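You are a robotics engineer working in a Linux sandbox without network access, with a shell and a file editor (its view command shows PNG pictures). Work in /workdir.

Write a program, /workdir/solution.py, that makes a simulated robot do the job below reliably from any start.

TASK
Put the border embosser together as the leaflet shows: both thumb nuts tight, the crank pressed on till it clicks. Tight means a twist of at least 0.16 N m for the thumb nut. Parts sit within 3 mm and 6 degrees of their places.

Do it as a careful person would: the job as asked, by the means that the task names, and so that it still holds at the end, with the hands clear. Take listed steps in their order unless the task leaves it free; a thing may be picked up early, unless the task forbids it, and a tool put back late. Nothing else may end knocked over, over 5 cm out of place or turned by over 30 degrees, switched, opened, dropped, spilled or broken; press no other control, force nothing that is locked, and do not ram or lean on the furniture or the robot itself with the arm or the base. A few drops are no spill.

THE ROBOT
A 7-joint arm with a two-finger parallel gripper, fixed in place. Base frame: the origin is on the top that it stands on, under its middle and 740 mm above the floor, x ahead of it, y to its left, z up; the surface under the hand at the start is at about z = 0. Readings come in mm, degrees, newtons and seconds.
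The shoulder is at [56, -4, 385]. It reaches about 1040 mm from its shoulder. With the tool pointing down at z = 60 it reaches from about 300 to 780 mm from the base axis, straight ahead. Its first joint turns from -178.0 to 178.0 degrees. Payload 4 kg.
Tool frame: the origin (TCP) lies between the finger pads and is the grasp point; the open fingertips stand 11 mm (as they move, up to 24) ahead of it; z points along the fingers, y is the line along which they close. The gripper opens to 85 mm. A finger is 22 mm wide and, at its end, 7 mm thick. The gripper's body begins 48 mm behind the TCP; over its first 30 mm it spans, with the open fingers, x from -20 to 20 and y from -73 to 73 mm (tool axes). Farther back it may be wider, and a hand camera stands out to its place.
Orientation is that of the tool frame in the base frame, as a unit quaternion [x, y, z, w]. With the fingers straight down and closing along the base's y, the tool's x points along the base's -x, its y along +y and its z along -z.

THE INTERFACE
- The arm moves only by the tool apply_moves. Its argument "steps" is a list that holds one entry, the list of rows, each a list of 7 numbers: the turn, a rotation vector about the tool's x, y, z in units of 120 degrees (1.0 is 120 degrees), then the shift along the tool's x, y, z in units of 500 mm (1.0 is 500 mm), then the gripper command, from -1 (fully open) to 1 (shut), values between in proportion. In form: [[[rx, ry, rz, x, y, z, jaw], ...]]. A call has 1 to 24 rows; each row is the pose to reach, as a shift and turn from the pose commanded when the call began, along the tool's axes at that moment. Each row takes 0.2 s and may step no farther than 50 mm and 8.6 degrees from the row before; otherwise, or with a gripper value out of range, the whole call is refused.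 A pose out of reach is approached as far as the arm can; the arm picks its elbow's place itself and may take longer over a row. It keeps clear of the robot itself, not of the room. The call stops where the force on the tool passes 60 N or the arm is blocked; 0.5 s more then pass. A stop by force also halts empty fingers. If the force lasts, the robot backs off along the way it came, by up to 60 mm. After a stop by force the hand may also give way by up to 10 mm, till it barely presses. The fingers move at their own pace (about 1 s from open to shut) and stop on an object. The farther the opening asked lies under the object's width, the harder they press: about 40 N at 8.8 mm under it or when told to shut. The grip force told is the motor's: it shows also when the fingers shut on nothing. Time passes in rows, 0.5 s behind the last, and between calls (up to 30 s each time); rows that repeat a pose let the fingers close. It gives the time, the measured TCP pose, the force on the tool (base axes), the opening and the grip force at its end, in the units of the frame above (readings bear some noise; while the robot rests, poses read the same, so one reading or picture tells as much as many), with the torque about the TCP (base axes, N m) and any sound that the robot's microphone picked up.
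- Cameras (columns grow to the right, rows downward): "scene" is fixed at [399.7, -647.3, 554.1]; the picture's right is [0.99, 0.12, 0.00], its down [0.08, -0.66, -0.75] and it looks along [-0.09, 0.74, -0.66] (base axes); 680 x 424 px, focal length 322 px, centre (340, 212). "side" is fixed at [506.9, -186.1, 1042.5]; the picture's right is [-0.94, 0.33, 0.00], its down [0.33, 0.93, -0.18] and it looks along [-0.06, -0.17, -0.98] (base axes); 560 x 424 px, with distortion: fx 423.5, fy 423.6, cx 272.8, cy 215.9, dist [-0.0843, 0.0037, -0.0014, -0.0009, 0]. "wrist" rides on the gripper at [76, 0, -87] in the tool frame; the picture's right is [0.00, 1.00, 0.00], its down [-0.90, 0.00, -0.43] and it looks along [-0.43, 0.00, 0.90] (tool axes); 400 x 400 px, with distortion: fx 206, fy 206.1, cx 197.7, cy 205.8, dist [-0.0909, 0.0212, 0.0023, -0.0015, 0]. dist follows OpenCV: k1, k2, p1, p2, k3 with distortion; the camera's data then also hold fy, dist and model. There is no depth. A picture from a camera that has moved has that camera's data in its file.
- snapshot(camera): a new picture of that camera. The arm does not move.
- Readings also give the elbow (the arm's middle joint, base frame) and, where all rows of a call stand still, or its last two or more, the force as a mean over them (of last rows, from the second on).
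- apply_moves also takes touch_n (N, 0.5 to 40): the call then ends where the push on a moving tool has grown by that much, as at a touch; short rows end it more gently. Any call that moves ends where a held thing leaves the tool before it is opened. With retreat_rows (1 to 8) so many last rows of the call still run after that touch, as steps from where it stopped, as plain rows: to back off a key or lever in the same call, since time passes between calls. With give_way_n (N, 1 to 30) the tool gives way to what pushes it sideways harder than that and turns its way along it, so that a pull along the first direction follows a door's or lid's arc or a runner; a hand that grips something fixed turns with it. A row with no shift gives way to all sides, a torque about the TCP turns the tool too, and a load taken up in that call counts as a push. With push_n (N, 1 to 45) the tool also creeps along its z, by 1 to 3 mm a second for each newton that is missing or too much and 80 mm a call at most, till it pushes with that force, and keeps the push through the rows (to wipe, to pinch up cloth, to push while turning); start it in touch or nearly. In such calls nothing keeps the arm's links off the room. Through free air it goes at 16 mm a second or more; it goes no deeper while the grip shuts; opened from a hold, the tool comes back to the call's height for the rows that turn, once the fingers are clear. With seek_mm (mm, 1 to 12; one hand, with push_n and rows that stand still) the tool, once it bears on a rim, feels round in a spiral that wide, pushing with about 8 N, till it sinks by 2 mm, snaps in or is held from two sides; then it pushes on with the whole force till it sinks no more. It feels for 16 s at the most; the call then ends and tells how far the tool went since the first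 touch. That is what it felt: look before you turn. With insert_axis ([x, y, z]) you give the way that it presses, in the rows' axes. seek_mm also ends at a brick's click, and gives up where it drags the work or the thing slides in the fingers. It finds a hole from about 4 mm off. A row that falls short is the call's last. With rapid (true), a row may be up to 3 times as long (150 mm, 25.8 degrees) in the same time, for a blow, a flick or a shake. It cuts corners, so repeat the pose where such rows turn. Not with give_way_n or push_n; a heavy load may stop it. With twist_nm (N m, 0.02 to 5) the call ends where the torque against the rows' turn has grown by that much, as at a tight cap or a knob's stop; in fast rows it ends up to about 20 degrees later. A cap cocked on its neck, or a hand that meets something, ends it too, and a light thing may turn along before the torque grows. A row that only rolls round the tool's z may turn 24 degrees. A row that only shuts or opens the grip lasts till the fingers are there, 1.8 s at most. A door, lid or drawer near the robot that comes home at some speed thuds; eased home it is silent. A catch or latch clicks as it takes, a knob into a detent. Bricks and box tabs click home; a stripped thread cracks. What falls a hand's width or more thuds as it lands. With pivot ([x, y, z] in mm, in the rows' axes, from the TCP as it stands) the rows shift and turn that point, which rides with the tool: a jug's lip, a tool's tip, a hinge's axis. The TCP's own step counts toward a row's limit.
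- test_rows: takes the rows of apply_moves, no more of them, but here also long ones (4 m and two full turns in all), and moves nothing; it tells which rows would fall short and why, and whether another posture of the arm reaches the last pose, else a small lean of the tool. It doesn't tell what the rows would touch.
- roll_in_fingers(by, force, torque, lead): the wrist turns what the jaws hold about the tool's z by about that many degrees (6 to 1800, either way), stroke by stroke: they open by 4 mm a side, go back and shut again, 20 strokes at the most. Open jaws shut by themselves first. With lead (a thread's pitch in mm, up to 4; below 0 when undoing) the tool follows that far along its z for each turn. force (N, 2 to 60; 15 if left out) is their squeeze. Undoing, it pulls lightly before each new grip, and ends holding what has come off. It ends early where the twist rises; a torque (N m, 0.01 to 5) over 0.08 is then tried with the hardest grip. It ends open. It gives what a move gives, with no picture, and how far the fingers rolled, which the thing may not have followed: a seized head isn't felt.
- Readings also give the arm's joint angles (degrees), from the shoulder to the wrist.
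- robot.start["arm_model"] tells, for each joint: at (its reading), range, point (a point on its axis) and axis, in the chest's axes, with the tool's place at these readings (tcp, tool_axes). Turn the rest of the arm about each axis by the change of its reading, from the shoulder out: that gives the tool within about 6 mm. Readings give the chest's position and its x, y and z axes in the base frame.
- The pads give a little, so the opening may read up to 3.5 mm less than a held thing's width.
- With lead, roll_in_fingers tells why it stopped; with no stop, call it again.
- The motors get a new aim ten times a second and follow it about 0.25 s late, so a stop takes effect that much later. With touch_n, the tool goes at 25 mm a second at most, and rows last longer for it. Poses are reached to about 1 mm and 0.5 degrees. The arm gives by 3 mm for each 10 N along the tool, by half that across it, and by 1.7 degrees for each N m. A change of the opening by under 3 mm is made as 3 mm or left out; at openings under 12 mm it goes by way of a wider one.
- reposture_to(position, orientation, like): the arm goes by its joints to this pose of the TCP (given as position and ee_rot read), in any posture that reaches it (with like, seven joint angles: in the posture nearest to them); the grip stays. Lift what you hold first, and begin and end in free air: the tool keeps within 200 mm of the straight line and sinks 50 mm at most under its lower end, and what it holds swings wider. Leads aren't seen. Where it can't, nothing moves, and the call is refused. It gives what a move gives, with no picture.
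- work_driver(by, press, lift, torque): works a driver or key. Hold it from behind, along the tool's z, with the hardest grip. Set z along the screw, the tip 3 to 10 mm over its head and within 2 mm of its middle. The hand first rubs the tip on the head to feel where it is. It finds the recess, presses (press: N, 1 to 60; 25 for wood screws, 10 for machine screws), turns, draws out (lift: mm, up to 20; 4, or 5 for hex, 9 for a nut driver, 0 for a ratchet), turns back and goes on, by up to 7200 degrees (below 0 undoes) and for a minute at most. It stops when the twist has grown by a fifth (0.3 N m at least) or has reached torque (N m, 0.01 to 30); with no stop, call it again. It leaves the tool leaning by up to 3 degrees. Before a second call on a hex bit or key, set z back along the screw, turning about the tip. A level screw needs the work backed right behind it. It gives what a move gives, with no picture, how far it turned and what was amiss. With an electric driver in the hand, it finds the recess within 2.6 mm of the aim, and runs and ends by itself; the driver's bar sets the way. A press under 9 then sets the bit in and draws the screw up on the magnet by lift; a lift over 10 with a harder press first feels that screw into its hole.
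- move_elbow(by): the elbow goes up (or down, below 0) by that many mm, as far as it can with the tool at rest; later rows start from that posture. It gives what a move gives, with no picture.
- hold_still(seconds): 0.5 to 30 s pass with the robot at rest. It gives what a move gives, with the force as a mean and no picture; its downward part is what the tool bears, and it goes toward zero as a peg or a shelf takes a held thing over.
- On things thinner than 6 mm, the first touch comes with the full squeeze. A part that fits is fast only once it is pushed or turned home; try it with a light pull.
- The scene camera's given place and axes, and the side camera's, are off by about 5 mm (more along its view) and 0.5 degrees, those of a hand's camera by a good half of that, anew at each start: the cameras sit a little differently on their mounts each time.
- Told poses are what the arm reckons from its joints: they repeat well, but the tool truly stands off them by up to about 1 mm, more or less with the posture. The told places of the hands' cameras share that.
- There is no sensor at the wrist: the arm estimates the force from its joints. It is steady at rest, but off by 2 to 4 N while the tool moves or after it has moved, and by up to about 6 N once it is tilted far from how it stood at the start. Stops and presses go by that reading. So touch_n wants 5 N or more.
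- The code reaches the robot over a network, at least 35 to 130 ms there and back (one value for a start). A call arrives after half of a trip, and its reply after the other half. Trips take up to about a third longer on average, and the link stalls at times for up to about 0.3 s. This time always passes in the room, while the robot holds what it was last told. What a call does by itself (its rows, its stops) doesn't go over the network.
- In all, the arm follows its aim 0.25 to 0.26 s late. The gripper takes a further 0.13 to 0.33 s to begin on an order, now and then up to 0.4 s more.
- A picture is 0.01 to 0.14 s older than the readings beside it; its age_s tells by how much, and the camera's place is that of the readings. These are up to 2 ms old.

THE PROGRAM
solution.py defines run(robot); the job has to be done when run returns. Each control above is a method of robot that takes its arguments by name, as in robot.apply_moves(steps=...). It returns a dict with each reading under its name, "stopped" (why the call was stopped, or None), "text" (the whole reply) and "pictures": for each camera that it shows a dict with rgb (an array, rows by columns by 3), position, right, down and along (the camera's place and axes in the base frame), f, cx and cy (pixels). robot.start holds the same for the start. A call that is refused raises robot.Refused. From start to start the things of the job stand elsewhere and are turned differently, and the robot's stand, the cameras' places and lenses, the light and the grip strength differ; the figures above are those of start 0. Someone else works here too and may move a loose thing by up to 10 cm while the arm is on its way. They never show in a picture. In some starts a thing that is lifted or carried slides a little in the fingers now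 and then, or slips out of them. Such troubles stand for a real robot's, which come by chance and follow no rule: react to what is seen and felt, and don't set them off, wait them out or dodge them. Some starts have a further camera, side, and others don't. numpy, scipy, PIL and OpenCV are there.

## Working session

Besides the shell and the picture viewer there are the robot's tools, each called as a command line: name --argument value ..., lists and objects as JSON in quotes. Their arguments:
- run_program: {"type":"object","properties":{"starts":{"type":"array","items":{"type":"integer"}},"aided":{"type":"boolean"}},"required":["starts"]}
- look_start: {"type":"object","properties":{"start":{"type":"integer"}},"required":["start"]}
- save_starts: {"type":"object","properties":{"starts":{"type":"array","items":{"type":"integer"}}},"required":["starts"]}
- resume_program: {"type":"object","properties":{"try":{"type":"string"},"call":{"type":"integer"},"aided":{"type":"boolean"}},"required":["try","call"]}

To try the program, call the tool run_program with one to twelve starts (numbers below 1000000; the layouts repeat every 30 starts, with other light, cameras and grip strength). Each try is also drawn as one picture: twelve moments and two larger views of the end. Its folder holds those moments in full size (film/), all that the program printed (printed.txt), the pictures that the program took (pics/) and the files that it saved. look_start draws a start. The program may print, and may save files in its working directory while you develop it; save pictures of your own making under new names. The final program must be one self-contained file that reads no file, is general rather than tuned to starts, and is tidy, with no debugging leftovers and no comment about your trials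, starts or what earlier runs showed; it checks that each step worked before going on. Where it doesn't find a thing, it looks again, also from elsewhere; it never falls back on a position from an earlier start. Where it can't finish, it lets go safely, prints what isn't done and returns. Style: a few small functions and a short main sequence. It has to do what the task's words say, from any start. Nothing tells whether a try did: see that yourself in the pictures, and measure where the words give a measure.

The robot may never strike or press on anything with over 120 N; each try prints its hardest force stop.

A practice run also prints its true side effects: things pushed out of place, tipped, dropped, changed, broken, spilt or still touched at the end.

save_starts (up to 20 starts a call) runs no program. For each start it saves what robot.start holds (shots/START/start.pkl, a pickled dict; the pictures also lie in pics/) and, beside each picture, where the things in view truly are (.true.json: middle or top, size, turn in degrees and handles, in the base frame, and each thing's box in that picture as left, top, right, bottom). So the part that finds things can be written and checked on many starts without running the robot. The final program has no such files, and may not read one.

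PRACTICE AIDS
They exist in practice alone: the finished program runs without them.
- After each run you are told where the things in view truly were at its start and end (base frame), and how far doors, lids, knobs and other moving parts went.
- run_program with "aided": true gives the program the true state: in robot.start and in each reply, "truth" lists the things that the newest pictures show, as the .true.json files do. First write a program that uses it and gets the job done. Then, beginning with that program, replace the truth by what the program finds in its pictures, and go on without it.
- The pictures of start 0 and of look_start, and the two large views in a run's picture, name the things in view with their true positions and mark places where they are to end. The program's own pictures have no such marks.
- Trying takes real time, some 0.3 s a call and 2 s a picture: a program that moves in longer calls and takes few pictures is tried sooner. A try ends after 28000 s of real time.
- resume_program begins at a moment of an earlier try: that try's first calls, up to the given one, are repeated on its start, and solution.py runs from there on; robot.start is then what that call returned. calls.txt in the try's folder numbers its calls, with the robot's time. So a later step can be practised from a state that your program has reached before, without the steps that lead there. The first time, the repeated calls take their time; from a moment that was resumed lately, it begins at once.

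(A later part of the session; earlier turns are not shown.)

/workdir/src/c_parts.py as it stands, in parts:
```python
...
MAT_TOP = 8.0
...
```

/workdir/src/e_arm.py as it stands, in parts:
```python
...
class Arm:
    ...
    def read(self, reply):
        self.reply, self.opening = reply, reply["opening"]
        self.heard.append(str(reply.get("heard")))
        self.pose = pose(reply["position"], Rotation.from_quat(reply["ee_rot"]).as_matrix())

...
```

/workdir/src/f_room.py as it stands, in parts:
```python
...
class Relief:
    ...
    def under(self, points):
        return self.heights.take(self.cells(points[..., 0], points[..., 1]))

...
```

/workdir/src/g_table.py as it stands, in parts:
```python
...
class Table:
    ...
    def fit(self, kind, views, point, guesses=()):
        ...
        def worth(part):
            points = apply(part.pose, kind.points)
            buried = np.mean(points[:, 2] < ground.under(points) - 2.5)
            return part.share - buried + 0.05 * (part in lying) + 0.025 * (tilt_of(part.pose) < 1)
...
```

```bash
cd /workdir && cat src/d_view.py src/e_arm.py
```

```text
# ---------------------------------------------------------------- pictures

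class Camera:
    """What is learnt about a camera: its pose from the TCP and the gains that even out its colours."""

    def __init__(self, picture, origin):
        frame = self.frame(picture, origin)
        self.mount = shift(*apply(inverse(frame), picture["position"]))
        self.gains = np.ones(3)

    @staticmethod
    def frame(picture, origin):
        return pose(origin, np.column_stack([picture[key] for key in ("right", "down", "along")]))


def colour_features(colours):
    """Warmth, greenness and brightness, each in units of its spread on one paint."""
    red, green, blue = np.moveaxis(colours, -1, 0)
    total = red + green + blue + 30
    return np.stack([(red - blue) / total / 0.04, (green - (red + blue) / 2) / total / 0.02, np.log(total) / 0.22], -1)


class View:
    """One picture, with maps of how well each pixel fits an edge or a paint."""
    RIM, WAYS = 120, 8

    def __init__(self, picture, camera, tool=None, opening=None):
        self.picture, self.camera = picture, camera
        self.frame = camera.frame(picture, picture["position"] if tool is None else tool[:3, 3])
        self.image = cv2.GaussianBlur(picture["rgb"].astype(np.float32), (0, 0), 0.7)
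        self.clear = np.zeros(self.image.shape[:2], np.uint8)
        self.clear[2:-2, 2:-2] = 1
        self.others, self.maps, self.taken = [], None, None
        if tool is not None:
            corners = [lattice(*zip(*box)) for box in hand_boxes(opening)[[0, 1, 2, 4, 5, 6]]]
            corners += [lattice((-20, 20), (side * opening * 0.4, side * 110), (-35, -50)) for side in (1, -1)]
            self.clear[int(0.82 * len(self.clear)):] = 0
            self.clear[self.covered([apply(tool, each) for each in corners])] = 0

    @property
    def pose(self):
        return self.frame @ self.camera.mount

    def project(self, points, mount=None):
        local = apply(inverse(self.frame @ (self.camera.mount if mount is None else mount)), points)
        x, y = np.moveaxis(np.clip(local[..., :2] / np.maximum(local[..., 2:], 1), -1.6, 1.6), -1, 0)
        k1, k2, p1, p2, k3 = self.picture.get("dist", np.zeros(5))
        r = x * x + y * y
        radial = 1 + r * (k1 + r * (k2 + r * k3))
        u = x * radial + 2 * p1 * x * y + p2 * (r + 2 * x * x)
        v = y * radial + 2 * p2 * x * y + p1 * (r + 2 * y * y)
        f = self.picture["f"]
        return np.stack([f * u + self.picture["cx"], self.picture.get("fy", f) * v + self.picture["cy"]], -1)

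    def covered(self, solids):
        """The pixels within the hull of any of these sets of points."""
        mask = np.zeros_like(self.clear)
        for points in solids:
            ahead = apply(inverse(self.pose), points)[:, 2] > 10
            if ahead.sum() > 2:
                cv2.fillConvexPoly(mask, cv2.convexHull(np.round(self.project(points[ahead])).astype(np.int32)), 1)
        return mask > 0

    def at(self, image, pixels):
        rows, columns = image.shape[:2]
        return image[np.clip(np.rint(pixels[..., 1]), 0, rows - 1).astype(int),
                     np.clip(np.rint(pixels[..., 0]), 0, columns - 1).astype(int)]

    def likeness(self):
        """For each paint, how much each pixel looks like it."""
        features = colour_features(self.image * self.camera.gains).astype(np.float32)
        out = {}
        for paint, ramp in PALETTE.items():
            shades = np.vstack([np.linspace(a, b, 5) for a, b in zip(ramp, ramp[1:])])
            shades = colour_features(np.minimum(shades, 255 * self.camera.gains)).astype(np.float32)
            nearest = (features ** 2).sum(-1) + ((shades ** 2).sum(1) - 2 * features @ shades.T).min(-1)
            out[paint] = np.exp(-nearest / 4).astype(np.float16)
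        return out

    def edginess(self):
        """For each way across, how much more than its surroundings each pixel looks like an edge."""
        image = np.sqrt(cv2.GaussianBlur(self.image, (0, 0), 0.8) + 10)
        across, down = (cv2.Sobel(image, -1, *order) / 8 for order in ((1, 0), (0, 1)))
        slopes = [np.linalg.norm(across * np.cos(way) + down * np.sin(way), axis=2)
                  for way in np.arange(self.WAYS) * np.pi / self.WAYS]
        edges = [np.clip((slope - 0.5 * slopes[k - self.WAYS // 2]) / 0.6, 0, 1) for k, slope in enumerate(slopes)]
        return [(edge - np.maximum(cv2.GaussianBlur(edge, (0, 0), 5), 0.25)).astype(np.float16) for edge in edges]

    def expect(self, others):
        """Makes the maps: a pixel speaks for a paint as far as the other things do not account for it."""
        self.others = others
        like = self.likeness
        mat = self.covered([apply(each.pose, BOARD.points) for each in others if each.shape is BOARD])
        walls = cv2.morphologyEx(like["pale"].astype(np.float32), cv2.MORPH_OPEN, np.ones((45, 45)))
        backdrop = np.maximum(np.where(mat, like["mat"], like["wood"]), np.maximum(walls, 0.25))
        self.taken = np.zeros((*mat.shape, len(PAINTS)), bool)
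        for k, paint in enumerate(PAINTS):
            mask = self.covered([apply(each.pose, hull) for each in others for own, hull in each.shape.hulls if own == paint])
            mask = self.taken[..., k] = cv2.dilate(mask.astype(np.uint8), np.ones((5, 5))) > 0
            backdrop[mask] = np.maximum(backdrop[mask], like[paint][mask])
        printed = self.covered([apply(each.pose, LEAFLET.points) for each in others if each.shape is LEAFLET])
        backdrop[printed] = np.maximum(backdrop[printed], 0.6)
        layers = np.array([like[paint] - backdrop for paint in PAINTS] + self.edginess) * self.clear
        self.maps = np.pad((100 * layers).astype(np.int8), ((0, 0), (self.RIM, self.RIM), (self.RIM, self.RIM)))

    def cells(self, layers, pixels):
        """Flat indices into the maps."""
        _, rows, columns = self.maps.shape
        column, row = np.clip(np.rint(pixels).astype(int) + self.RIM, 0, (columns - 1, rows - 1)).T
        return (layers * rows + row) * columns + column

    def open_to(self, points):
        """Whether each point shows, as far as the hand and the other things go."""
        hidden = self.at(self.clear, self.project(points)) == 0
        for each in self.others if len(points) else ():
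            hidden |= each.hides(points, self.pose[:3, 3])
        return ~hidden

    def faces(self, shape, place):
        """Points of the visible surface in the base frame, their paints, cells in the maps and areas."""
        points, areas, paints = shape.faces(apply(inverse(place), self.pose[:3, 3]), place[2, :3])
        points = apply(place, points)
        return points, paints, self.cells(paints, self.project(points)), areas

    def lines(self, shape, place):
        """Model points of the visible outline, their pixels, normals in the picture and weights as areas."""
        lines = shape.outline(apply(inverse(place), self.pose[:3, 3]), place[2, :3])
        pixels = self.project(apply(place, lines[:, :3]))
        along = self.project(apply(place, lines[:, :3] + 0.1 * lines[:, 3:])) - pixels
        scale = np.linalg.norm(apply(place, shape.middle) - self.pose[:3, 3]) / self.picture["f"]
        return lines[:, :3], pixels, unit(along[:, ::-1] * (-1, 1)), 40 * scale * np.linalg.norm(along, axis=1)

    def tally(self, shape, place, shifts):
        """How well the shape fits at each of these small shifts from the pose."""
        _, _, cells, areas = self.faces(shape, place)
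        _, pixels, normals, lengths = self.lines(shape, place)
        ways = np.rint(np.arctan2(normals[:, 1], normals[:, 0]) * self.WAYS / np.pi).astype(int) % self.WAYS
        cells = np.r_[cells, self.cells(len(PAINTS) + ways, pixels)]
        middle = apply(place, shape.middle)
        moves = np.rint(self.project(middle + shifts) - self.project(middle)).astype(int) @ (1, self.maps.shape[2])
        moves, back = np.unique(moves, return_inverse=True)
        return (self.maps.take(moves[:, None] + cells, mode="clip") @ np.r_[areas, lengths].astype(np.float32))[back] / 100

    def rate(self, shape, place):
        """How much of the shape's paint and outline is found, how much of them shows and how much is hidden."""
        patches, paints, cells, areas = self.faces(shape, place)
        telling = ~self.at(self.taken, self.project(patches))[np.arange(len(paints)), paints]
        points, pixels, _, lengths = self.lines(shape, place)
        _, found, _, weights = self.match(shape, place, 1.5)
        scores = np.r_[self.maps.take(cells) / 100, weights * np.exp(-((found - pixels) ** 2).sum(1) / 0.8) - 0.2]
        shows = self.open_to(np.vstack([patches, apply(place, points)]))
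        sizes = np.r_[areas * (0.3 + 0.7 * telling), lengths]
        return np.array([scores @ (sizes * shows), sizes @ shows, sizes @ ~shows])

    def match(self, shape, place, span):
        """For each outline point, the picture's edge within span pixels of it, and a weight."""
        points, pixels, normals, _ = self.lines(shape, place)
        offsets = np.arange(-span - 1.5, span + 1.6, 0.25)
        grid = (pixels[:, None] + offsets[:, None] * normals[:, None]).astype(np.float32)
        colours = np.sqrt(np.maximum(cv2.remap(self.image, grid[..., 0], grid[..., 1], cv2.INTER_CUBIC), 0) + 10)
        slope = np.linalg.norm(colours[:, 8:] - colours[:, :-8], axis=2)
        left, mid, right, offsets = slope[:, :-4], slope[:, 2:-2], slope[:, 4:], offsets[6:-6]
        peaks = (mid >= slope[:, 1:-3]) & (mid >= slope[:, 3:-1])
        worth = peaks * mid / (mid + 1.5) * np.exp(-0.5 * (offsets / span) ** 2)
        best = np.arange(len(points)), worth.argmax(1)
        fine = np.clip((left - right)[best] / ((left - 2 * mid + right)[best] - 1e-6) / 4, -0.25, 0.25)
        weight = peaks[best] * np.clip(mid[best] - 0.3, 0, 1) * self.open_to(apply(place, points))
        return points, pixels + (offsets[best[1]] + fine)[:, None] * normals, normals, weight


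FREE, LEVEL = np.diag((0.02, 0.02, 0.2, 0.05, 0.05, 0.02)), np.diag((0.02, 0.02, 10, 30, 30, 0.02))


def refine(shape, views, place, stiffness, spans=(4, 3, 2, 1.5)):
    """Moves a pose till the shape's outline lies on the pictures' edges; stiffness weighs its shift and turn."""
    prior = place
    for span in spans:
        matches = [view.match(shape, place, span) for view in views]

        def misfit(change):
            moved = nudged(shape, place, change)
            off = np.r_[apply(moved, shape.middle) - apply(prior, shape.middle), turn_of(moved @ inverse(prior))]
            return np.concatenate([((view.project(apply(moved, points)) - found) * normals).sum(1)
                                   for view, (points, found, normals, _) in zip(views, matches)] + [stiffness @ off])
        place = nudged(shape, place, robust_step(misfit, 6, np.concatenate([m[3] for m in matches]), span / 4))
    return place


def nudged(shape, place, change):
    """The pose shifted, and turned about the shape's middle, in base axes."""
    middle = apply(place, shape.middle)
    return pose(middle + change[:3], change[3:]) @ shift(*-middle) @ place


def robust_step(misfit, count, weights, scale):
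    """Gauss-Newton step that discounts outliers; misfits beyond the weights count in full."""
    start = misfit(np.zeros(count))
    slopes = np.column_stack([(misfit(row) - start) / 0.01 for row in np.eye(count) * 0.01])
    change, trust = np.zeros(count), np.ones(len(start))
    for _ in range(5):
        trust[:len(weights)] = weights / (1 + ((start + slopes @ change)[:len(weights)] / scale) ** 2)
        change = -np.linalg.solve(slopes.T @ (slopes * trust[:, None]) + 1e-3 * np.eye(count), slopes.T @ (start * trust))
    return change


def rate(shape, views, place):
    """The evidence for the shape at this pose, as a share of what could have been seen."""
    found, shown, hidden = sum(view.rate(shape, place) for view in views)
    return found / (shown + 0.15 * hidden + 300)


def grid(reach, step, lifts=(0,)):
    span = np.arange(-reach, reach + 0.1, step)
    return lattice(span, span, lifts)


def search(shape, views, places, shifts):
    """Each of the poses at its best shift, the best fitting first."""
    tallies = np.array([sum(view.tally(shape, place, shifts) for view in views) for place in places])
    return [shift(*shifts[tallies[k].argmax()]) @ places[k] for k in np.argsort(-tallies.max(1))]


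def narrow_down(shape, views, place, *stages):
    """Searches on the level, stage by stage; a stage is the reach of its shifts and of its turns."""
    for reach, turn in stages:
        turns = [nudged(shape, place, (0, 0, 0, 0, 0, yaw)) for yaw in np.linspace(-turn, turn, 9)]
        place = search(shape, views, turns, grid(reach, reach / 10))[0]
    return place


def disc(radius):
    return cv2.getStructuringElement(cv2.MORPH_ELLIPSE, (2 * max(1, round(radius)) + 1,) * 2)


def spots(views, paint, frame, xs, ys, heights, size):
    """The places, on a grid in the frame, where the views agree on a blob of this paint; the best come first."""
    best = []
    for height in heights:
        points = apply(frame, lattice(xs, ys, [0])) * (1, 1, 0) + (0, 0, height)
        votes, seen = np.zeros((2, len(points)), np.float32)
        for view in views:
            pixels = view.project(points)
            votes += np.maximum(view.maps.take(view.cells(PAINTS.index(paint), pixels)), -10) / 100
            seen += view.at(view.clear, pixels)
        votes = (votes / (seen + 0.5)).reshape(len(xs), -1)
        votes = cv2.GaussianBlur(votes, (0, 0), size)
        votes -= np.maximum(cv2.morphologyEx(votes, cv2.MORPH_OPEN, disc(5 * size)), 0)
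        peaks = np.flatnonzero(votes == cv2.dilate(votes, np.ones((9, 9))))
        best += [(votes.flat[k], points[k]) for k in peaks if votes.flat[k] > 0.05]
    return [point for _, point in sorted(best, key=lambda each: -each[0])]


def apart(points, gap, count):
    """The first few points that lie at least a gap apart, seen from above."""
    out = []
    for point in points:
        if len(out) < count and all(np.linalg.norm((point - other)[:2]) > gap for other in out):
            out.append(point)
    return out


def calibrate(camera, views, base):
    """Finds the camera's mount together with the base's pose; the base stands level at its known height."""
    told = camera.mount
    for span in (8, 6, 4, 3, 2, 1.5):
        matches = [view.match(BASE, base, span) for view in views]

        def changed(change):
            return base @ pose((*change[:2], 0), (0, 0, change[2])), camera.mount @ pose(change[3:6], change[6:])

        def misfit(change):
            place, mount = changed(change)
            off = inverse(told) @ mount
            return np.concatenate([((view.project(apply(place, points), mount) - found) * normals).sum(1)
                                   for view, (points, found, normals, _) in zip(views, matches)]
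                                  + [0.1 * off[:3, 3], turn_of(off)])
        base, camera.mount = changed(robust_step(misfit, 9, np.concatenate([m[3] for m in matches]), span / 4))
    return base


# ---------------------------------------------------------------- the arm

SHOULDER = np.array([60.0, 0.0, 385.0])
UPPER_ARM, FOREARM, OPEN = 421.0, 314.0, 85.0
WRIST, EYE = (0, 0, -309), (76, 0, -87)  # in tool axes
CRUISE, CARRY = 100.0, 35.0  # least heights on the way, empty and with a part


def tip_depth(opening):
    """How far the fingertips stand ahead of the TCP."""
    return min(24.0, np.sqrt(57.15 ** 2 - (opening / 2 - 5.3) ** 2) - 32.4)


def hand_boxes(opening):
    """Boxes round the fingers (the first eight), the gripper's body, the wrist and the cameras."""
    half, tip = opening / 2, tip_depth(opening)
    finger = [((-11, half, tip - 20), (11, half + 8, tip)),
              ((-12, half, tip - 40), (12, half + 15, tip - 20)),
              ((-16, half + 2, tip - 58), (16, half + 30, tip - 38)),
              ((-20, max(0, half - 14), -78), (20, max(half + 31, 58), tip - 56))]
    other = [((a[0], -b[1], a[2]), (b[0], -a[1], b[2])) for a, b in finger]
    body = [((-20, -45, -78), (20, 45, -48)), ((-40, -45, -140), (40, 45, -72)), ((-48, -48, -360), (48, 48, -125)),
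            ((35, -16, -120), (100, 16, -80)), ((-65, -20, -125), (-35, 20, -85)), ((35, -52, -155), (80, 52, -112))]
    return np.array(finger + other + body, float)


def bearing(place):
    return heading(place[:3, 3] - SHOULDER)


def downward(point, roll=0.0):
    """Tool pose with the fingers straight down and the last joint at about this angle."""
    return pose(point, (0, 0, heading(SHOULDER - point) + roll)) @ spin(y=180)


def elbow_for(tool):
    """Where the elbow will be: high up, and swung to the side that the hand leans to."""
    span = apply(tool, WRIST) - SHOULDER
    length, side = np.linalg.norm(span), unit(np.cross(UP, span))
    along = (UPPER_ARM ** 2 - FOREARM ** 2 + length ** 2) / (2 * length)
    rise = unit(np.cross(span / length, side) - 1.6 * side * (side @ tool[:3, 2]))
    return SHOULDER + span / length * along + rise * np.sqrt(max(UPPER_ARM ** 2 - along ** 2, 0))


def roll_of(tool):
    """How far the tool is rolled from the middle of the last joint's range."""
    out = unit((apply(tool, WRIST) - SHOULDER) * (1, 1, 0))
    middle = axes(np.cross(out, UP), tool[:3, 2])
    return -heading(middle.T @ tool[:3, 0])


def reachable(tool):
    """Whether the arm takes this pose with its elbow up."""
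    wrist = apply(tool, WRIST)
    span = wrist - SHOULDER
    return (262 < np.linalg.norm(span) < 715 and np.linalg.norm(span[:2]) > 200 and abs(roll_of(tool)) < 140
            and unit(wrist - elbow_for(tool)) @ tool[:3, 2] > -0.25)


def part_way(start, goal, share):
    """A pose on the straight way; the roll never passes through the last joint's end."""
    roll = roll_of(goal) - roll_of(start)
    swing = turn_of(inverse(start) @ goal @ spin(z=roll))
    return pose(start[:3, 3] * (1 - share) + goal[:3, 3] * share,
                (start @ spin(*swing * share) @ spin(z=-roll * share))[:3, :3])


def between(start, goal, step=45.0, turn=8.0):
    """Poses on the straight way to the goal, no farther apart than step and turn."""
    angle = 11 * np.linalg.norm(turn_of(inverse(start) @ part_way(start, goal, 0.1)))
    count = int(np.ceil(max(1, distance(start, goal) / step, angle / turn)))
    return [part_way(start, goal, k / count) for k in range(1, count + 1)]


def thinned(poses, step, turn=8.0):
    """Rows along a chain of poses, each as long as step and turn allow."""
    fine = [each for a, b in zip(poses, poses[1:]) for each in between(a, b, step / 4, turn / 4)]
    rows = [poses[0]]
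    for this, following in zip(fine, fine[1:]):
        if distance(rows[-1], following) > step or np.linalg.norm(turn_of(inverse(rows[-1]) @ following)) > turn:
            rows.append(this)
    return rows[1:] + [poses[-1]]


class Arm:
    """Moves the robot to poses in its base frame and keeps its last readings."""

    def __init__(self, robot):
        self.robot, self.jaws, self.heard = robot, OPEN, []
        self.read(robot.start)

    def read(self, reply):
        self.reply, self.opening = reply, reply["opening"]
        self.heard.append(str(reply.get("heard")))
        self.pose = pose(reply["position"], Rotation.from_quat(reply["ee_rot"]).as_matrix())

    @property
    def holding(self):
        return self.opening > self.jaws + 4 and self.reply["finger_force"] > 5

    @property
    def twisted(self):
        """Whether the elbow has swung out or the wrist has flipped."""
        joints = self.reply["joint angles"]
        return abs(joints[2]) > 60 or abs(joints[4]) > 110

    def steps(self, poses):
        """Rows for these poses; their turns run on past half a circle."""
        rows, turn = [], np.zeros(3)
        for each in inverse(self.pose) @ np.array(poses):
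            short = turn_of(each)
            turn = min(short, short - 360 * unit(short), key=lambda option: np.linalg.norm(option - turn))
            rows.append(np.r_[turn / 120, each[:3, 3] / 500, np.clip(1 - 2 * self.jaws / OPEN, -1, 1)].tolist())
        return [rows]

    def can_follow(self, poses):
        some = [poses[round(k)] for k in np.linspace(0, len(poses) - 1, min(24, len(poses)))]
        return "every row" in self.robot.test_rows(steps=self.steps(some))["text"]

    def follow(self, poses, **options):
        """Goes through the poses; tells whether nothing stopped it."""
        rows = list(poses)
        while rows:
            rows[:1] = between(self.pose, rows[0], 49, 8.5)
            self.read(self.robot.apply_moves(steps=self.steps(rows[:24]), **options))
            if self.reply["stopped"]:
                return False
            rows = rows[24:]
        return True

    def move(self, goal, step=45.0, **options):
        return self.follow(between(self.pose, goal, step), **options)

    def feel(self, goal, step):
        """Moves gently to the goal, unless it meets something twice; tells whether it got there."""
        for _ in range(2):
            self.follow(between(self.pose, goal, step) + [goal], touch_n=8)
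            if distance(self.pose, goal) < 2:
                return True
        return False

    def rise(self, height, step=45.0):
        return self.move(shift(z=height) @ self.pose, step)

    def grip(self, opening):
        self.jaws = opening
        self.follow([self.pose])

    def screw(self, angle, torque):
        """Rolls the thing between the fingers down its thread; tells whether the torque stopped it."""
        self.read(self.robot.roll_in_fingers(by=angle, torque=torque, lead=PITCH))
        self.jaws = self.opening
        return "torque" in (self.reply["stopped"] or "")

    def settle(self):
        self.read(self.robot.hold_still(seconds=0.5))

    def recentre(self, tool):
        """Goes high up to this upright pose, in the plain posture: elbow up, wrist unflipped."""
        self.rise(max(0, tool[2, 3] - self.pose[2, 3]))
        for _ in range(2):
            try:
                return self.read(self.robot.reposture_to(
                    position=tool[:3, 3].tolist(), orientation=Rotation.from_matrix(tool[:3, :3]).as_quat().tolist(),
                    like=[float(bearing(tool)), 25, 0, 90, 0, 65, float(roll_of(tool))]))
            except self.robot.Refused:
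                self.move(tool)
```

```bash
cd /workdir && cat src/f_room.py src/h_plan.py
```

```text
# ---------------------------------------------------------------- room to move

@functools.cache
def hand_points(opening):
    """Points all over the hand, in tool axes."""
    boxes = [Box(*(low + high)[:2] / 2, *(high - low)[:2], low[2], high[2]) for low, high in hand_boxes(opening)]
    return np.vstack([surface(box, gap) for box, gap in zip(boxes, (3, 5, 8, 8) * 2 + (10,) * 6)])


class Relief:
    """The height of the things round a point, each grown sideways by a margin."""

    def __init__(self, things, centre, margin, cell=1.0, count=800):
        self.corner, self.cell, self.count = np.asarray(centre)[:2] - cell * count / 2, cell, count
        heights = np.zeros(count * count, np.float32)
        for each in things:
            if np.linalg.norm((each.middle - centre)[:2]) < each.shape.radius + cell * count / 2:
                points = apply(each.pose, each.shape.skin)
                np.maximum.at(heights, self.cells(points[:, 0], points[:, 1]), points[:, 2].astype(np.float32))
        heights = heights.reshape(count, count)
        heights[[0, -1]] = heights[:, [0, -1]] = 0
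        self.heights = cv2.dilate(heights, disc(margin / cell))

    def cells(self, x, y):
        row, column = (np.clip((value - low) / self.cell, 0, self.count - 1).astype(int)
                       for value, low in zip((x, y), self.corner))
        return row * self.count + column

    def under(self, points):
        return self.heights.take(self.cells(points[..., 0], points[..., 1]))

    def levels(self):
        """The heights of the flats on which a thing could lie."""
        levels, counts = np.unique(np.round(self.heights[4:-4, 4:-4] * 2) / 2, return_counts=True)
        return levels[counts > 50].tolist()

    def clearance(self, points):
        """The least height of the points above the relief; they run along the last axis but one."""
        return (points[..., 2] - self.under(points)).min(-1)


def about_shoulder(angle):
    return shift(*SHOULDER) @ spin(z=angle) @ shift(*-SHOULDER)


def way_over(relief, start, goal, load, lowest):
    """Poses that swing round the shoulder from above the start to above the goal.

    They keep the load's points clear of the relief and no lower than lowest, and rise and sink only once.
    """
    first, last = bearing(start), bearing(goal)
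    ends = about_shoulder(-first) @ start, about_shoulder(-last) @ goal
    count = int(max(len(between(*ends, 20, 6)), abs(last - first) / 2, 2))
    way = [about_shoulder(first + share * (last - first)) @ part_way(*ends, share) for share in np.linspace(0, 1, count + 1)]
    points = np.array([apply(each, load) for each in way])
    lifts = np.maximum(12 - relief.clearance(points), lowest - points[..., 2].min(1))
    needs = np.array([each[2, 3] for each in way]) + lifts
    ramp = needs - lifts
    needs = np.maximum(maximum_filter1d(needs, 5), ramp)
    heights = np.minimum(np.maximum.accumulate(needs), np.maximum.accumulate(needs[::-1])[::-1])
    return [shift(z=height - each[2, 3]) @ each for each, height in zip(way, heights)]


# ---------------------------------------------------------------- how to take a part

Goal = collections.namedtuple("Goal", "seat host cost")
Stance = collections.namedtuple("Stance", "cost turn gap goal")
Plan = collections.namedtuple("Plan", "cost width grip pick put")
MARGINS = ((4, 7, 0), (2, 4.5, 0.7), (1, 2.5, 2))  # room beside the hand, gap at each pad, cost


@functools.cache
def grips(kind, holds):
    """Ways to hold a part: pitch, width, tool poses in the part's axes that differ by a shift, and their costs."""
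    out = []
    for pitch in sorted(range(-175, 176, 7), key=abs):
        for x, low, high, width, turn in kind.holds[:holds]:
            tool = spin(y=180 + pitch)
            tips = lattice(range(-12, 13, 1 if width < 15 else 2), [0], np.arange(low - 10.5, high + 11, 1 if high - low < 20 else 2))
            line = (lattice([0], [0], steps(low, high, 0.5)) - tips[:, None]) @ tool[:3, :3]
            on_pad = (abs(line[..., 0]) < 10.5) & (line[..., 2] < -0.3) & (line[..., 2] > -36)
            length = on_pad.mean(1) * (high - low)
            aside, deep = (abs((line * on_pad[..., None]).sum(1))[:, ::2] / np.maximum(on_pad.sum(1), 1)[:, None]).T
            costs = abs(pitch) / 15 + 3 * (1 - np.minimum(length / min(22, high - low), 1)) + aside / 4 + deep / 100 + abs(x) / 12
            keep = length > min(6.5, 0.55 * (high - low))
            out.append((pitch, width, np.array([shift(x) @ spin(z=turn) @ shift(*tip) @ tool @ shift(z=-tip_depth(width))
                                                for tip in tips[keep]]), costs[keep]))
    return out


class Site:
    """A part at a pose among the other things: where it is taken or where it is put."""

    def __init__(self, kind, place, others, flips, goal=None):
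        self.place, self.goal = place, goal
        self.things, self.reliefs = [*others, Thing(kind, place)], {}
        self.wide = Relief(others, place[:3, 3], 64, 8, 150)
        level = 0 if kind.period or tilt_of(place) < 3 else heading(place[2, :2])
        self.turns = [spin(z=level + yaw) @ flip for yaw in range(0, 360, kind.period or 15) for flip in flips]

    def relief(self, margin):
        if margin not in self.reliefs:
            self.reliefs[margin] = Relief(self.things, self.place[:3, 3], margin)
        return self.reliefs[margin]

    def stances(self, width, tools):
        """For each of the grips, the cheapest way to stand the hand there."""
        best = [Stance(np.inf, None, None, None)] * len(tools)
        for cost, turn in sorted(self.within_reach(tools[len(tools) // 2]), key=lambda each: each[0]):
            placed = self.place @ turn @ tools
            for margin, gap, extra in MARGINS:
                open_to = [k for k, each in enumerate(best) if each.cost > cost + extra]
                hand = hand_points(width + 2 * gap) + (0, 0, tip_depth(width) - tip_depth(width + 2 * gap))
                for some in (hand[::29], hand):
                    points = some @ placed[0, :3, :3].T + placed[open_to, None, :3, 3]
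                    open_to = list(itertools.compress(open_to, self.relief(margin).clearance(points) > 1.2))
                for k in open_to:
                    best[k] = Stance(cost + extra, turn, gap, self.goal)
        return best

    def within_reach(self, grip):
        for turn in self.turns:
            tool = self.place @ turn @ grip
            lean, aside = 180 - tilt_of(tool), unit(np.cross(UP, tool[:3, 3] - SHOULDER)) @ tool[:3, 2]
            if (lean < 64 and abs(tool[2, 1]) < 0.5 and all(reachable(shift(z=lift) @ tool) for lift in (0, 50, 110))
                    and self.wide.clearance(np.linspace(apply(tool, WRIST), elbow_for(tool), 9)) > 55):
                yield (lean / 45) ** 3 + 3 * abs(tool[2, 1]) + 4 * aside ** 2 + (roll_of(tool) / 130) ** 2, turn


def best_plan(table, part, place, goals, jitter):
    """The cheapest grip that suits both this place of the part and one of the goals; seats want an upright hand."""
    kind, others = part.shape, table.things(part)
    here = Site(kind, place, others, kind.flips)
    targets = [Site(kind, goal.host.pose @ goal.seat.place, others, [np.eye(4)], goal) for goal in goals]
    exact = any(goal.host is table.base for goal in goals)
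    best = Plan(np.inf, *[None] * 4)
    for pitch, width, tools, costs in grips(kind, 2 if exact and kind is CRANK else None):
        if exact and abs(pitch) > 22 or abs(pitch) / 15 > best.cost:
            break
        picks = here.stances(width, tools)
        usable = [k for k, pick in enumerate(picks) if costs[k] + pick.cost < best.cost]
        for target in targets if usable else ():
            luck = jitter() + target.goal.cost
            for k, put in zip(usable, target.stances(width, tools[usable])):
                cost = costs[k] + picks[k].cost + put.cost + luck
                if cost < best.cost:
                    best = Plan(cost, width, tools[k], picks[k], put)
    return best if best.grip is not None else None


def upright_goals(table, part):
    """Places where the part can stand: its holders, or else free spots."""
    kind = part.shape
    seats = ([seat for seat in HOLDERS if seat.kind is kind]
             or [Seat(kind, spot @ spin(z=yaw)) for spot in table.free_spots(part) for yaw in range(0, kind.period or 1, 45)])
    return [Goal(seat, table.board, (kind is CRANK) * abs(heading(seat.place[:3, 0])) / 150) for seat in seats]


def lying_goals(table, part, tilt):
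    """Places to lay the part down at this tilt; each costs as much as standing it up from there."""
    kind, upright, goals = part.shape, upright_goals(table, part), []
    roll = 0 if not kind.period else heading(-part.pose[2, :2] * (1, -1)) if 45 < tilt_of(part.pose) < 135 else 90
    for spot, yaw in itertools.product(table.free_spots(part)[:2], (0, 180, 70, -70)):
        rest = kind.resting(spin(z=yaw) @ spin(y=tilt) @ spin(z=roll))
        place = spot @ shift(*-apply(rest, kind.middle)[:2]) @ rest
        onward = tilt < 135 and best_plan(table, part, table.board.pose @ place, upright, lambda: 0)
        goals.append(Goal(Seat(kind, shift(z=1.5) @ place), table.board, onward.cost / 2 if onward else 10))
    return goals


def plan_move(table, part, seat, jitter):
    """How to take a part and where to put it: in its seat if one grip will do, else halfway there."""
    def towards(goals):
        return best_plan(table, part, part.pose, goals, jitter) if goals else None
    plan = seat and towards([Goal(seat, table.base, 0)]) or towards(upright_goals(table, part))
    for tilt in (100, 180) if tilt_of(part.pose) > 135 else (90,):
        plan = plan or towards(lying_goals(table, part, tilt))
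    return plan


def vantages(table, point, spots_, start):
    """Sets of tool poses that have the point at these places in tool axes; the plainest view comes first."""
    relief, load = Relief(table.things(), point, 15, 4, 250), hand_points(OPEN)
    across = np.cross(unit((point - SHOULDER) * (1, 1, 0)), UP)
    marks = point + grid(8, 8)
    options = collections.defaultdict(list)
    for lean, roll in itertools.product((0, 15, -15, 30, 45), range(-120, 121, 30)):
        turn = spin(*across * lean) @ shift(*-point) @ downward(point, roll)
        tools = [shift(*point) @ turn @ shift(*-np.array(spot)) for spot in spots_]
        lifts = [max(0, 12 - relief.clearance(apply(tool, load)), CRUISE - apply(tool, load)[:, 2].min()) for tool in tools]
        tools = [shift(z=lift) @ tool for lift, tool in zip(lifts, tools)]
        if all(map(reachable, tools)):
            hidden = np.mean([np.any([each.hides(marks, apply(tool, EYE)) for each in table.things()
                                      if np.linalg.norm(each.middle - point) > 12], axis=0) for tool in tools])
            cost = abs(lean) / 15 + max(lifts) / 30 + 6 * hidden + abs(roll - roll_of(start)) / 120 + abs(roll) / 200
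            options[lean].append((cost, roll, lean, tools))
    return [option[-1] for option in sorted(map(min, options.values()))]
```

```bash
cd /workdir && cat src/i_work.py src/j_job.py; cat b1.py; cat build.sh
```

```text
# ---------------------------------------------------------------- looking and handling

FAR, NEAR = [(-50, 0, 190)], [(-20, -45, 110), (-20, 45, 110)]  # where a thing is kept, in tool axes, to look at it


class Worker:
    """The arm with its wrist camera, and what it knows of the table."""

    def __init__(self, robot):
        self.robot, self.arm = robot, Arm(robot)
        self.camera = Camera(robot.start["pictures"]["wrist"], self.arm.pose[:3, 3])
        self.table, self.chance = None, np.random.default_rng(0)

    def look(self):
        self.arm.settle()
        return View(self.robot.snapshot(camera="wrist")["pictures"]["wrist"], self.camera, self.arm.pose, self.arm.opening)

    def travel(self, goal, part=None, held=None):
        """Goes over all things to the goal, or to as far above it as they require."""
        arm = self.arm
        load = hand_points(round(max(arm.jaws, arm.opening)))
        if part:
            load = np.vstack([load, apply(held, part.shape.points)])
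        relief = Relief(self.table.things(part), self.table.board.middle, 15, 4, 500)
        for last_try in (bool(part), True):
            way = way_over(relief, arm.pose, goal, load, CARRY if part else CRUISE)
            step = 25 if part else 45
            rows = between(arm.pose, way[0], step) + [way[0]] + thinned(way, step) + [way[-1]]
            if (last_try or not arm.twisted) and arm.can_follow(rows):
                break
            if last_try:
                raise Failed("a place is out of reach")
            arm.recentre(self.table.park)
        if not arm.follow(rows):
            raise Failed("the arm was stopped on its way")

    def look_from(self, tool):
        self.travel(tool)
        return self.look()

    def look_at(self, point, spots_):
        """Pictures of the point, from the best vantage that the arm reaches."""
        self.arm.jaws = OPEN
        for tools in vantages(self.table, point, spots_, self.arm.pose):
            with contextlib.suppress(Failed):
                return [self.look_from(tool) for tool in sorted(tools, key=lambda each: distance(each, self.arm.pose))]
        return [self.look()]

    def find_table(self):
        """Finds the kit in the start's pictures, or else in new ones, and checks it from above."""
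        views = [View(each, Camera(each, each["position"])) for each in self.robot.start["pictures"].values()]
        over = self.arm.pose[:3, 3] * (1, 1, 0) + 380 * UP
        for roll in (0, 120, -120, None):
            for frame in find_kit(views)[:2]:
                self.table = Table(frame)
                self.arm.recentre(self.table.park)
                view = self.look()
                self.table.show([view], self.table.base)
                self.table = Table(narrow_down(BASE, [view], frame, (50, 12), (12, 4)))
                self.camera.gains = MAT_COLOUR / self.table.mat_colour([view])
                if self.table.find_base([self.look()]):
                    return
            if roll is not None:
                self.arm.recentre(downward(over, roll))
                views = [self.look()]
        raise Failed("the kit was not found")

    def learn_camera(self):
        """Looks at the base from four sides to learn how the wrist camera sits and sees colours."""
        base = self.table.base.pose
        stands = ((-60, -25, 117), -100, 0), ((0, 0, 150), 0, 12), ((0, -70, 117), 0, 0), ((60, -25, 117), 100, 0)
        views = [self.look_from(downward(apply(base, place), roll) @ spin(y=pitch)) for place, roll, pitch in stands]
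        self.table = Table(calibrate(self.camera, views, base))
        self.camera.gains = MAT_COLOUR / self.table.mat_colour(views)

    def survey(self):
        """Pictures of the whole board and the table round it, each time from a little elsewhere."""
        points = lattice((-120, 90), range(-360, 361, 180), [0])[:, [1, 0, 2]][[0, 1, 2, 3, 4, 9, 8, 7, 6, 5]]
        points[:, :2] += self.chance.uniform(-30, 30, 2)
        return [view for point in apply(self.table.board.pose, points) for view in self.look_at(point, FAR)]

    def take_stock(self):
        """Forgets the parts that are gone and looks for all that are missing."""
        table, views = self.table, self.survey()
        if table.leaflet.shape is LEAFLET_ROOM:
            table.find_leaflet(views)
            table.find_board(views)
        table.find_base(table.nearest_views(views, table.base.middle, table.base) or views)
        table.loose = [part for part in table.loose if not table.is_gone(part, views)]
        tried = []
        for least in (0.42, 0):
            for part in table.candidates(views):
                seen = any(kind is part.shape and np.linalg.norm(part.middle - middle) < 13 for kind, middle in tried)
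                if part.share > least and table.missing(part.shape) and table.is_new(part) and not seen:
                    tried.append((part.shape, part.middle))
                    table.loose.append(part)
                    if part.share < 0.38:
                        self.inspect(part)

    def get_ready(self):
        self.find_table()
        self.learn_camera()
        self.take_stock()

    def inspect(self, part):
        """Measures a loose part and its neighbours from close by; tells whether it is there."""
        views = self.look_at(part.middle, NEAR)
        for other in self.table.next_to(part):
            if len(self.table.nearest_views(views, other.middle, other)) == 2:
                self.table.review(other, views)
        return self.table.review(part, views)

    def locate(self, kind):
        """A loose part of this kind, measured from close by; where one is missing, it is searched for first."""
        for _ in range(3):
            if self.table.missing(kind):
                self.take_stock()
            parts = [each for each in self.table.loose if each.shape is kind]
            part = min(parts, key=lambda each: tilt_of(each.pose) / 200 + each.tries / 5 - each.share, default=None)
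            if part and self.inspect(part):
                return part
        raise Failed(f"no {kind.name} was found")

    def pick(self, part, plan):
        """Grips the part; returns its pose in tool axes."""
        arm, kind = self.arm, part.shape
        part.pose = part.pose @ plan.pick.turn
        view = self.look_from(part.pose @ plan.grip)
        if self.table.is_gone(part, [view]):
            self.table.loose.remove(part)
            raise Failed(f"the {kind.name} is no longer there")
        part.pose = refine(kind, [view], part.pose, LEVEL + np.eye(6) * 2, (2, 1.5))
        tool = part.pose @ plan.grip
        arm.jaws = plan.width + 2 * plan.pick.gap
        arm.follow([shift(z=arm.pose[2, 3] - tool[2, 3]) @ tool] * 3)
        if not arm.feel(tool, 10):
            raise Failed(f"the fingers met something above the {kind.name}")
        arm.grip(plan.width - 9)
        if abs(arm.opening - plan.width + 0.7) > 2.5:
            raise Failed(f"the fingers did not close on the {kind.name}")
        held = inverse(plan.grip)
        return shift(*(inverse(arm.pose) @ part.pose - held)[:3, 3] * (1, 0, 1)) @ held

    def put(self, part, held, stance):
        """Carries the held part to the stance's goal and lowers it home."""
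        arm, (seat, host, _) = self.arm, stance.goal
        aim = lambda: host.pose @ seat.place @ stance.turn @ inverse(held)
        aside = shift(*host.pose[:3, 0] * seat.aside)
        hover = aside @ shift(z=seat.depth + 8 + 25 * bool(seat.aside))
        self.travel(hover @ aim(), part, held)
        for _ in range(3):
            if not (arm.holding and arm.feel(hover @ aim(), 10) and arm.holding):
                raise Failed(f"the {part.shape.name} did not get to its place")
            view = self.look()
            self.table.show([view], part)
            held = find_held(part.shape, view, arm.pose, held)
            part.pose = arm.pose @ held
            if host is self.table.base and not self.table.find_base([view]):
                raise Failed("the base is not where it was")
            if self.lower(aim(), seat, aside):
                part.pose = arm.pose @ held
                return
            arm.move(shift(z=seat.depth + 4) @ aim(), 8)
        raise Failed(f"the {part.shape.name} did not go in")

    def lower(self, tool, seat, aside):
        """Lowers the tool till it touches, and feels for the hole if that is too early; tells whether it got there."""
        arm, mouth, under = self.arm, shift(z=seat.depth + 4) @ tool, shift(z=-3) @ tool
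        allowed = min(4.5, 0.6 * seat.depth) or 8
        too_high = lambda: arm.holding and arm.pose[2, 3] - tool[2, 3] > allowed
        arm.follow(between(arm.pose, aside @ mouth, 6) + [aside @ mouth, mouth, mouth] + between(mouth, under, 4), touch_n=7)
        for touch in (10, 14):
            if too_high():
                arm.move(under, 3, touch_n=touch)
        if seat.depth and too_high():
            arm.follow([arm.pose] * 3, push_n=12, seek_mm=4, insert_axis=(-arm.pose[2, :3]).tolist())
        return arm.holding and not too_high()

    def come_down_on(self, seat, height):
        """Brings the upright tool slowly to this height over a seat; tells whether it met nothing."""
        tool = downward(apply(self.table.base.pose @ seat.place, (0, 0, height)))
        self.travel(shift(z=30) @ tool)
        self.arm.follow([shift(z=self.arm.pose[2, 3] - tool[2, 3]) @ tool] * 2)
        return self.arm.feel(tool, 5)

    def let_go(self, opening):
        """Opens the fingers where they are and draws them straight up."""
        arm = self.arm
        arm.grip(max(opening, arm.opening))
        arm.move(shift(z=max(45, 125 - arm.pose[2, 3])) @ arm.pose, 12)
        arm.jaws = OPEN

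    def move_part(self, part, plan):
        """Takes the part to the plan's goal; if it will not go there, it is put back."""
        gap = plan.pick.gap
        try:
            held = self.pick(part, plan)
            source = self.arm.pose
            try:
                self.arm.rise(12, 6)
                self.put(part, held, plan.put)
                gap = plan.put.gap
            except Failed:
                self.put_back(part, held, source)
                raise
        finally:
            self.let_go(plan.width + 2 * gap)

    def put_back(self, part, held, tool):
        """Lowers the part where it was taken; one that has left the fingers counts as missing."""
        arm = self.arm
        if arm.holding:
            with contextlib.suppress(Failed):
                self.travel(tool, part, held)
        if arm.holding:
            arm.feel(shift(z=tool[2, 3] - arm.pose[2, 3]) @ arm.pose, 6)
        part.pose = arm.pose @ held
        if not arm.holding:
            self.table.loose.remove(part)

    def check_base(self, views):
        """Measures the base in these views, or else from farther off; returns views that show it."""
        for _ in range(3):
            if self.table.find_base(views):
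                return views
            views = self.look_at(self.table.base.middle + self.chance.uniform(-30, 30, 3) * (1, 1, 0), FAR + NEAR)
        raise Failed("the base was lost from sight")

    def confirm(self, number, sunk=0.0):
        """Looks whether a part sits in this seat, and notes it; till the plate is on, parts may also get lost."""
        table, (kind, place, *_) = self.table, SEATS[number]
        part = Thing(kind, table.base.pose @ shift(z=-sunk) @ place)
        table.fitted[number] = part
        loose, table.loose = table.loose, [each for each in table.loose if np.linalg.norm(each.middle - part.middle) > 13]
        views = self.check_base(self.look_at(part.middle, NEAR))
        if not table.sits(part, views):
            del table.fitted[number]
            table.loose = loose
        if all(each.shape is not PLATE for each in table.fitted.values()):
            table.fitted = {k: each for k, each in table.fitted.items() if k == number or not table.is_gone(each, views)}
        return number in table.fitted

    def stand_back(self):
        self.let_go(self.arm.opening)
        self.arm.recentre(self.table.park)


# ---------------------------------------------------------------- the job

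def advance(worker, seat, jitter):
    """Moves a part to the seat or halfway there, or moves what lies in its way; tells whether one got to the seat."""
    part = worker.locate(seat.kind)
    part.tries += 1
    for each in (part, *worker.table.next_to(part)):
        plan = plan_move(worker.table, each, seat if each is part else None, jitter)
        if plan:
            worker.move_part(each, plan)
            part.tries -= plan.put.goal.seat is not seat
            return plan.put.goal.seat is seat
    raise Failed(f"there is no way to take the {seat.kind.name}")


def fill_seat(worker, number):
    """Brings a part into this seat and looks whether it sits there; each attempt varies the grip more."""
    seat, trouble = SEATS[number], "it does not sit right"
    for attempt in range(16):
        try:
            if attempt % 5 == 4:
                worker.take_stock()
            if not advance(worker, seat, lambda: worker.chance.uniform(0, min(2, 0.4 * attempt))):
                continue
        except Failed as error:
            trouble = error
        if worker.confirm(number):
            return
    raise Failed(f"the {seat.kind.name} is not in its place: {trouble}")


def tighten(worker, number):
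    """Screws the nut down till the torque has stopped the hand three times running."""
    arm = worker.arm
    for _ in range(3):
        arm.jaws, stops = 40, []
        if worker.come_down_on(SEATS[number], 1.5 + tip_depth(28)):
            while len(stops) < 7 and stops[-3:] != [True] * 3:
                stops.append(arm.screw(720, NUT_TORQUE))
        worker.let_go(40)
        if worker.confirm(number, NUT_RUN) and stops[-3:] == [True] * 3:
            return
    raise Failed("a thumb nut is not tight")


def press_crank(worker, number):
    """Presses on the hub with shut fingers till the crank clicks."""
    arm = worker.arm
    for push in (35, 42, 45):
        arm.grip(0)
        worker.come_down_on(SEATS[number], 15 + tip_depth(0))
        arm.follow([arm.pose] * 12, push_n=push)
        worker.let_go(0)
        if worker.confirm(number, CRANK_RUN) and any("snap" in sound or "click" in sound for sound in arm.heard):
            return
    raise Failed("the crank has not clicked home")


def assemble(worker):
    """Fills the seats in the leaflet's order, going back to any that has lost its part."""
    for _ in range(len(SEATS) + 6):
        number = min(set(range(len(SEATS))) - set(worker.table.fitted))
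        worker.arm.heard.clear()
        fill_seat(worker, number)
        if SEATS[number].kind is NUT:
            tighten(worker, number)
        if SEATS[number].kind is CRANK:
            return press_crank(worker, number)
    raise Failed("the parts do not stay in their places")


def run(robot):
    worker = Worker(robot)
    try:
        worker.get_ready()
        assemble(worker)
    except (Failed, robot.Refused) as error:
        print("The embosser is not finished:", error)
    if worker.table:
        worker.stand_back()


# benchmark of near fits
from dev import *
import re
def cases():
    for run in sorted(glob.glob('runs/0*/log.txt')):
        run=os.path.dirname(run)
        if not re.search(sys.argv[1],run): continue
        files=sorted(glob.glob(run+'/v*.pk')); idx={int(f[-7:-3]):k for k,f in enumerate(files)}; seen=set()
        for l in open(run+'/log.txt'):
            m=re.match(r'\s+#(\d+) review (\w+) \[([^\]]*)\] t(\d+) s(\S+)',l)
            if not m or int(m[1]) not in idx: continue
            k=idx[int(m[1])]; d=load(files[k]); W=restore(d['state']); K=NAMES[m[2]]; c=apply(W.base.pose,np.array(m[3].split(),float))
            T=[t for t in d['truth'] if kind_of(t) and SH[kind_of(t)] is K]; P=[p for p in W.loose if p.shape is K]
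            if not T or not P: continue
            t=min(T,key=lambda t:np.linalg.norm(t['centre']-c)); key=(m[2],tuple(t['centre']))
            if np.linalg.norm(t['centre']-c)>15 or key in seen: continue
            seen.add(key)
            if os.environ.get('ODD') and t['tilt']==0 and int(m[4])==0: continue
            yield run,int(m[1]),[vload(f) for f in files[k-1:k+1]],W,min(P,key=lambda p:np.linalg.norm(p.middle-c)),t,m
last=None
for run,n,V,W,p,t,m in cases():
    t0=time.time(); W.review(p,V); e=p.middle-t['centre']; dt=min(abs(tilt_of(p.pose)-x) for x in (t['tilt'],180-t['tilt'])[:len(p.shape.flips)])
    if run!=last: print('\n'+run[5:],end=': '); last=run
    bad=np.linalg.norm(e[:2])>2 or abs(e[2])>2.7 or dt>4
    if bad or t['tilt']: print(f"{'!!'*int(bad)}{n}{m[2][:3]} T{t['tilt']} t{m[4]}>{tilt_of(p.pose):.0f} s{m[5]}>{p.share:.2f} e{np.linalg.norm(e):.1f} {time.time()-t0:.1f}s |",end=' ')
    else: print('.',end='')
#!/bin/bash
cat "$@" > solution.py
```

```bash
cd /workdir && python3 - <<'E'
p='src/g_table.py'
s=open(p).read()
s=s.replace("buried = np.mean(points[:, 2] < ground.under(points) - 2.5)","buried = np.mean(points[:, 2] < np.minimum(ground.under(points), MAT_TOP) - 2.5)")
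open(p,'w').write(s)
E
cat dev.py | head -40; export OMP_NUM_THREADS=1; (timeout 560 python3 b1.py '026_' > /tmp/b026.txt 2>&1 &) ; timeout 560 python3 b1.py '028_' > /tmp/b028.txt 2>&1; sleep 5; cat /tmp/b026.txt /tmp/b028.txt
```

```text
import pickle,glob,os,time,sys
from mont import mont
for _f in sorted(glob.glob('/workdir/src/[a-w]_*.py')): exec(compile(open(_f).read(),_f,'exec'))
np.set_printoptions(precision=2,suppress=True,linewidth=200)
def load(f): return pickle.load(open(f,'rb'))
def mkview(f,cam):
    d=load(f); return View(d['pic'],cam,d['pose'],d['opening'])
def setup(run):
    T=load(run+'/all.tru'); pl=[t for t in T if t['name']=='bridge plate'][0]
    base=pose([*pl['centre'][:2],8],[0,0,pl['yaw']])@shift(y=102)
    d=load(run+'/cal1.pkl'); cam=Camera(d['pic'],d['pose'][:3,3])
    base=calibrate(cam,[mkview(f'{run}/cal{k}.pkl',cam) for k in range(3)],base)
    return T,cam,base
def crop(view,shape,place,size=250,half=None,text='',extra=()):
    _,q,_,_=view.lines(shape,place); c=(q.min(0)+q.max(0))/2; h=half or max(np.ptp(q,axis=0).max()*.7,12); sc=size/2/h
    im=cv2.warpAffine(view.picture['rgb'][...,::-1],np.array([[sc,0,-sc*(c[0]-h)],[0,sc,-sc*(c[1]-h)]]),(size,size),flags=cv2.INTER_CUBIC)
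    for u,ok in zip((q-c+h)*sc,view.at(view.clear,q)): cv2.circle(im,tuple(np.round(u).astype(int)),1,(0,255,0) if ok else (0,0,255),-1)
    for i,l in enumerate(text.split('\n')): cv2.putText(im,l,(2,12+13*i),0,.42,(0,255,255))
    return im
RUNS=sorted(glob.glob('/workdir/runs/00[89]_*'))
SH={'bush':BUSH,'nut':NUT,'brass':BRASS,'rubber':RUBBER,'guide':GUIDE,'sleeve':SLEEVE,'plate':PLATE,'crank':CRANK}
def kind_of(t):
    k=[s for s in SH if s in t['name']]; return k[0] if k else None
def setup2(run):
    f=run+'/setup.pk'
    if os.path.exists(f): return load(f)
    T,cam,base=setup(run); cam2=Camera(*(lambda d:(d['pic'],d['pose'][:3,3]))(load(run+'/cal1.pkl')))
    m0=cam2.mount; V=[mkview(g,cam2) for g in sorted(glob.glob(run+'/cal*.pkl')+glob.glob(run+'/hi*.pkl')+glob.glob(run+'/lo*.pkl'))]
    base=calibrate(cam2,V,base); pickle.dump((T,cam2.mount,base),open(f,'wb')); return T,cam2.mount,base
def rig(run):
    T,m,base=setup2(run); d=load(run+'/cal1.pkl'); cam=Camera(d['pic'],d['pose'][:3,3]); cam.mount=m; return T,cam,base
NAMES={n:v for n,v in list(globals().items()) if isinstance(v,Shape)}
def nm(shape): return next(n for n,v in NAMES.items() if v is shape)
def restore(d):
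    f=lambda x:Thing(NAMES[x[0]],x[1],x[2]); d=d['table']; t=Table(d['board'][1])
    t.board,t.blocks,t.base,t.leaflet=(f(d[k]) for k in('board','blocks','base','leaflet')); t.loose=[f(x) for x in d['loose']]; t.fitted={k:f(x) for k,x in d['fitted'].items()}; return t
def vload(f,cam=None):
    d=load(f); pic={**d['pic'],'rgb':cv2.imdecode(d['pic']['rgb'],1)}
    if cam is None: cam=Camera(pic,d['pose'][:3,3]); cam.mount=d['state']['mount']; cam.gains=d['state']['gains']
    v=View(pic,cam,d['pose'],d['opening']); v.d=d; v.tool=d['pose']; v.n=int(f[-7:-3]); return v

028_start100: ...........454BUS T90 t90>90 s0.41>0.41 e0.6 1.5s | .510BUS T180 t180>180 s0.48>0.48 e0.7 0.9s | 534BUS T90 t90>90 s0.42>0.42 e0.4 1.3s | ....!!773CRA T76 t90>84 s0.46>0.50 e1.0 1.5s | .831CRA T34 t31>31 s0.36>0.36 e0.6 3.2s | .
028_start101: 70BRA T90 t90>90 s0.41>0.41 e0.7 1.3s | ...199BRA T90 t90>90 s0.42>0.42 e0.2 1.4s | ..289GUI T90 t90>90 s0.40>0.40 e0.2 0.9s | .........686CRA T90 t90>90 s0.51>0.51 e0.7 1.6s | 711CRA T90 t90>90 s0.50>0.50 e1.0 1.5s | .
028_start102: 70BRA T73 t76>76 s0.30>0.30 e2.5 1.3s | ....347BRA T90 t90>90 s0.41>0.41 e0.6 1.2s | 415BRA T90 t90>90 s0.43>0.43 e0.9 1.3s | ..........813CRA T90 t90>90 s0.56>0.56 e1.2 1.7s | .
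028_start103: ...........444BUS T90 t90>90 s0.40>0.40 e0.5 1.3s | 468BUS T90 t90>90 s0.44>0.44 e0.4 1.2s | ...631CRA T90 t89>89 s0.54>0.54 e1.1 1.5s | .
028_start104: 71BUS T2 t0>0 s0.50>0.50 e0.9 1.2s | ...236BRA T90 t90>90 s0.44>0.44 e0.3 1.5s | 260BRA T90 t90>90 s0.43>0.43 e0.3 1.3s | ......449CRA T90 t90>90 s0.50>0.50 e1.4 1.7s | .....
028_start105: 70RUB T80 t80>80 s0.42>0.42 e1.0 0.8s | .....198RUB T90 t90>90 s0.51>0.51 e0.5 1.0s | 222RUB T180 t0>0 s0.42>0.42 e1.1 1.2s | ........642CRA T90 t90>90 s0.46>0.46 e1.3 1.8s | .
028_start107: ...........391BUS T59 t60>60 s0.52>0.52 e0.6 1.2s | .500NUT T37 t37>37 s0.53>0.53 e0.2 1.0s | .579CRA T90 t90>90 s0.51>0.51 e0.6 1.5s | 603CRA T90 t90>90 s0.50>0.50 e0.8 1.4s | .
028_start109: ............547NUT T39 t39>39 s0.53>0.53 e0.6 1.0s | .623CRA T90 t93>93 s0.54>0.54 e1.2 1.5s | 647CRA T90 t90>90 s0.55>0.55 e0.7 1.4s | 716CRA T90 t90>90 s0.55>0.55 e0.5 1.4s | .
028_start111: ....142RUB T83 t85>85 s0.51>0.51 e0.8 1.1s | ..........588CRA T90 t90>90 s0.41>0.41 e0.7 1.4s | 612CRA T90 t90>90 s0.47>0.47 e0.5 1.4s | .
028_start117: ..........421CRA T90 t90>90 s0.47>0.47 e1.8 1.4s | .....650CRA T90 t90>90 s0.52>0.52 e1.1 1.4s | .
028_start92: ..............557CRA T90 t88>88 s0.44>0.44 e0.7 1.4s | .
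028_start98: 70BUS T180 t180>180 s0.31>0.31 e0.6 0.7s | ............723BUS T59 t60>60 s0.38>0.38 e1.1 1.1s | ..868CRA T90 t90>90 s0.53>0.53 e0.7 1.4s | 892CRA T90 t90>90 s0.47>0.47 e0.7 1.3s | .
```

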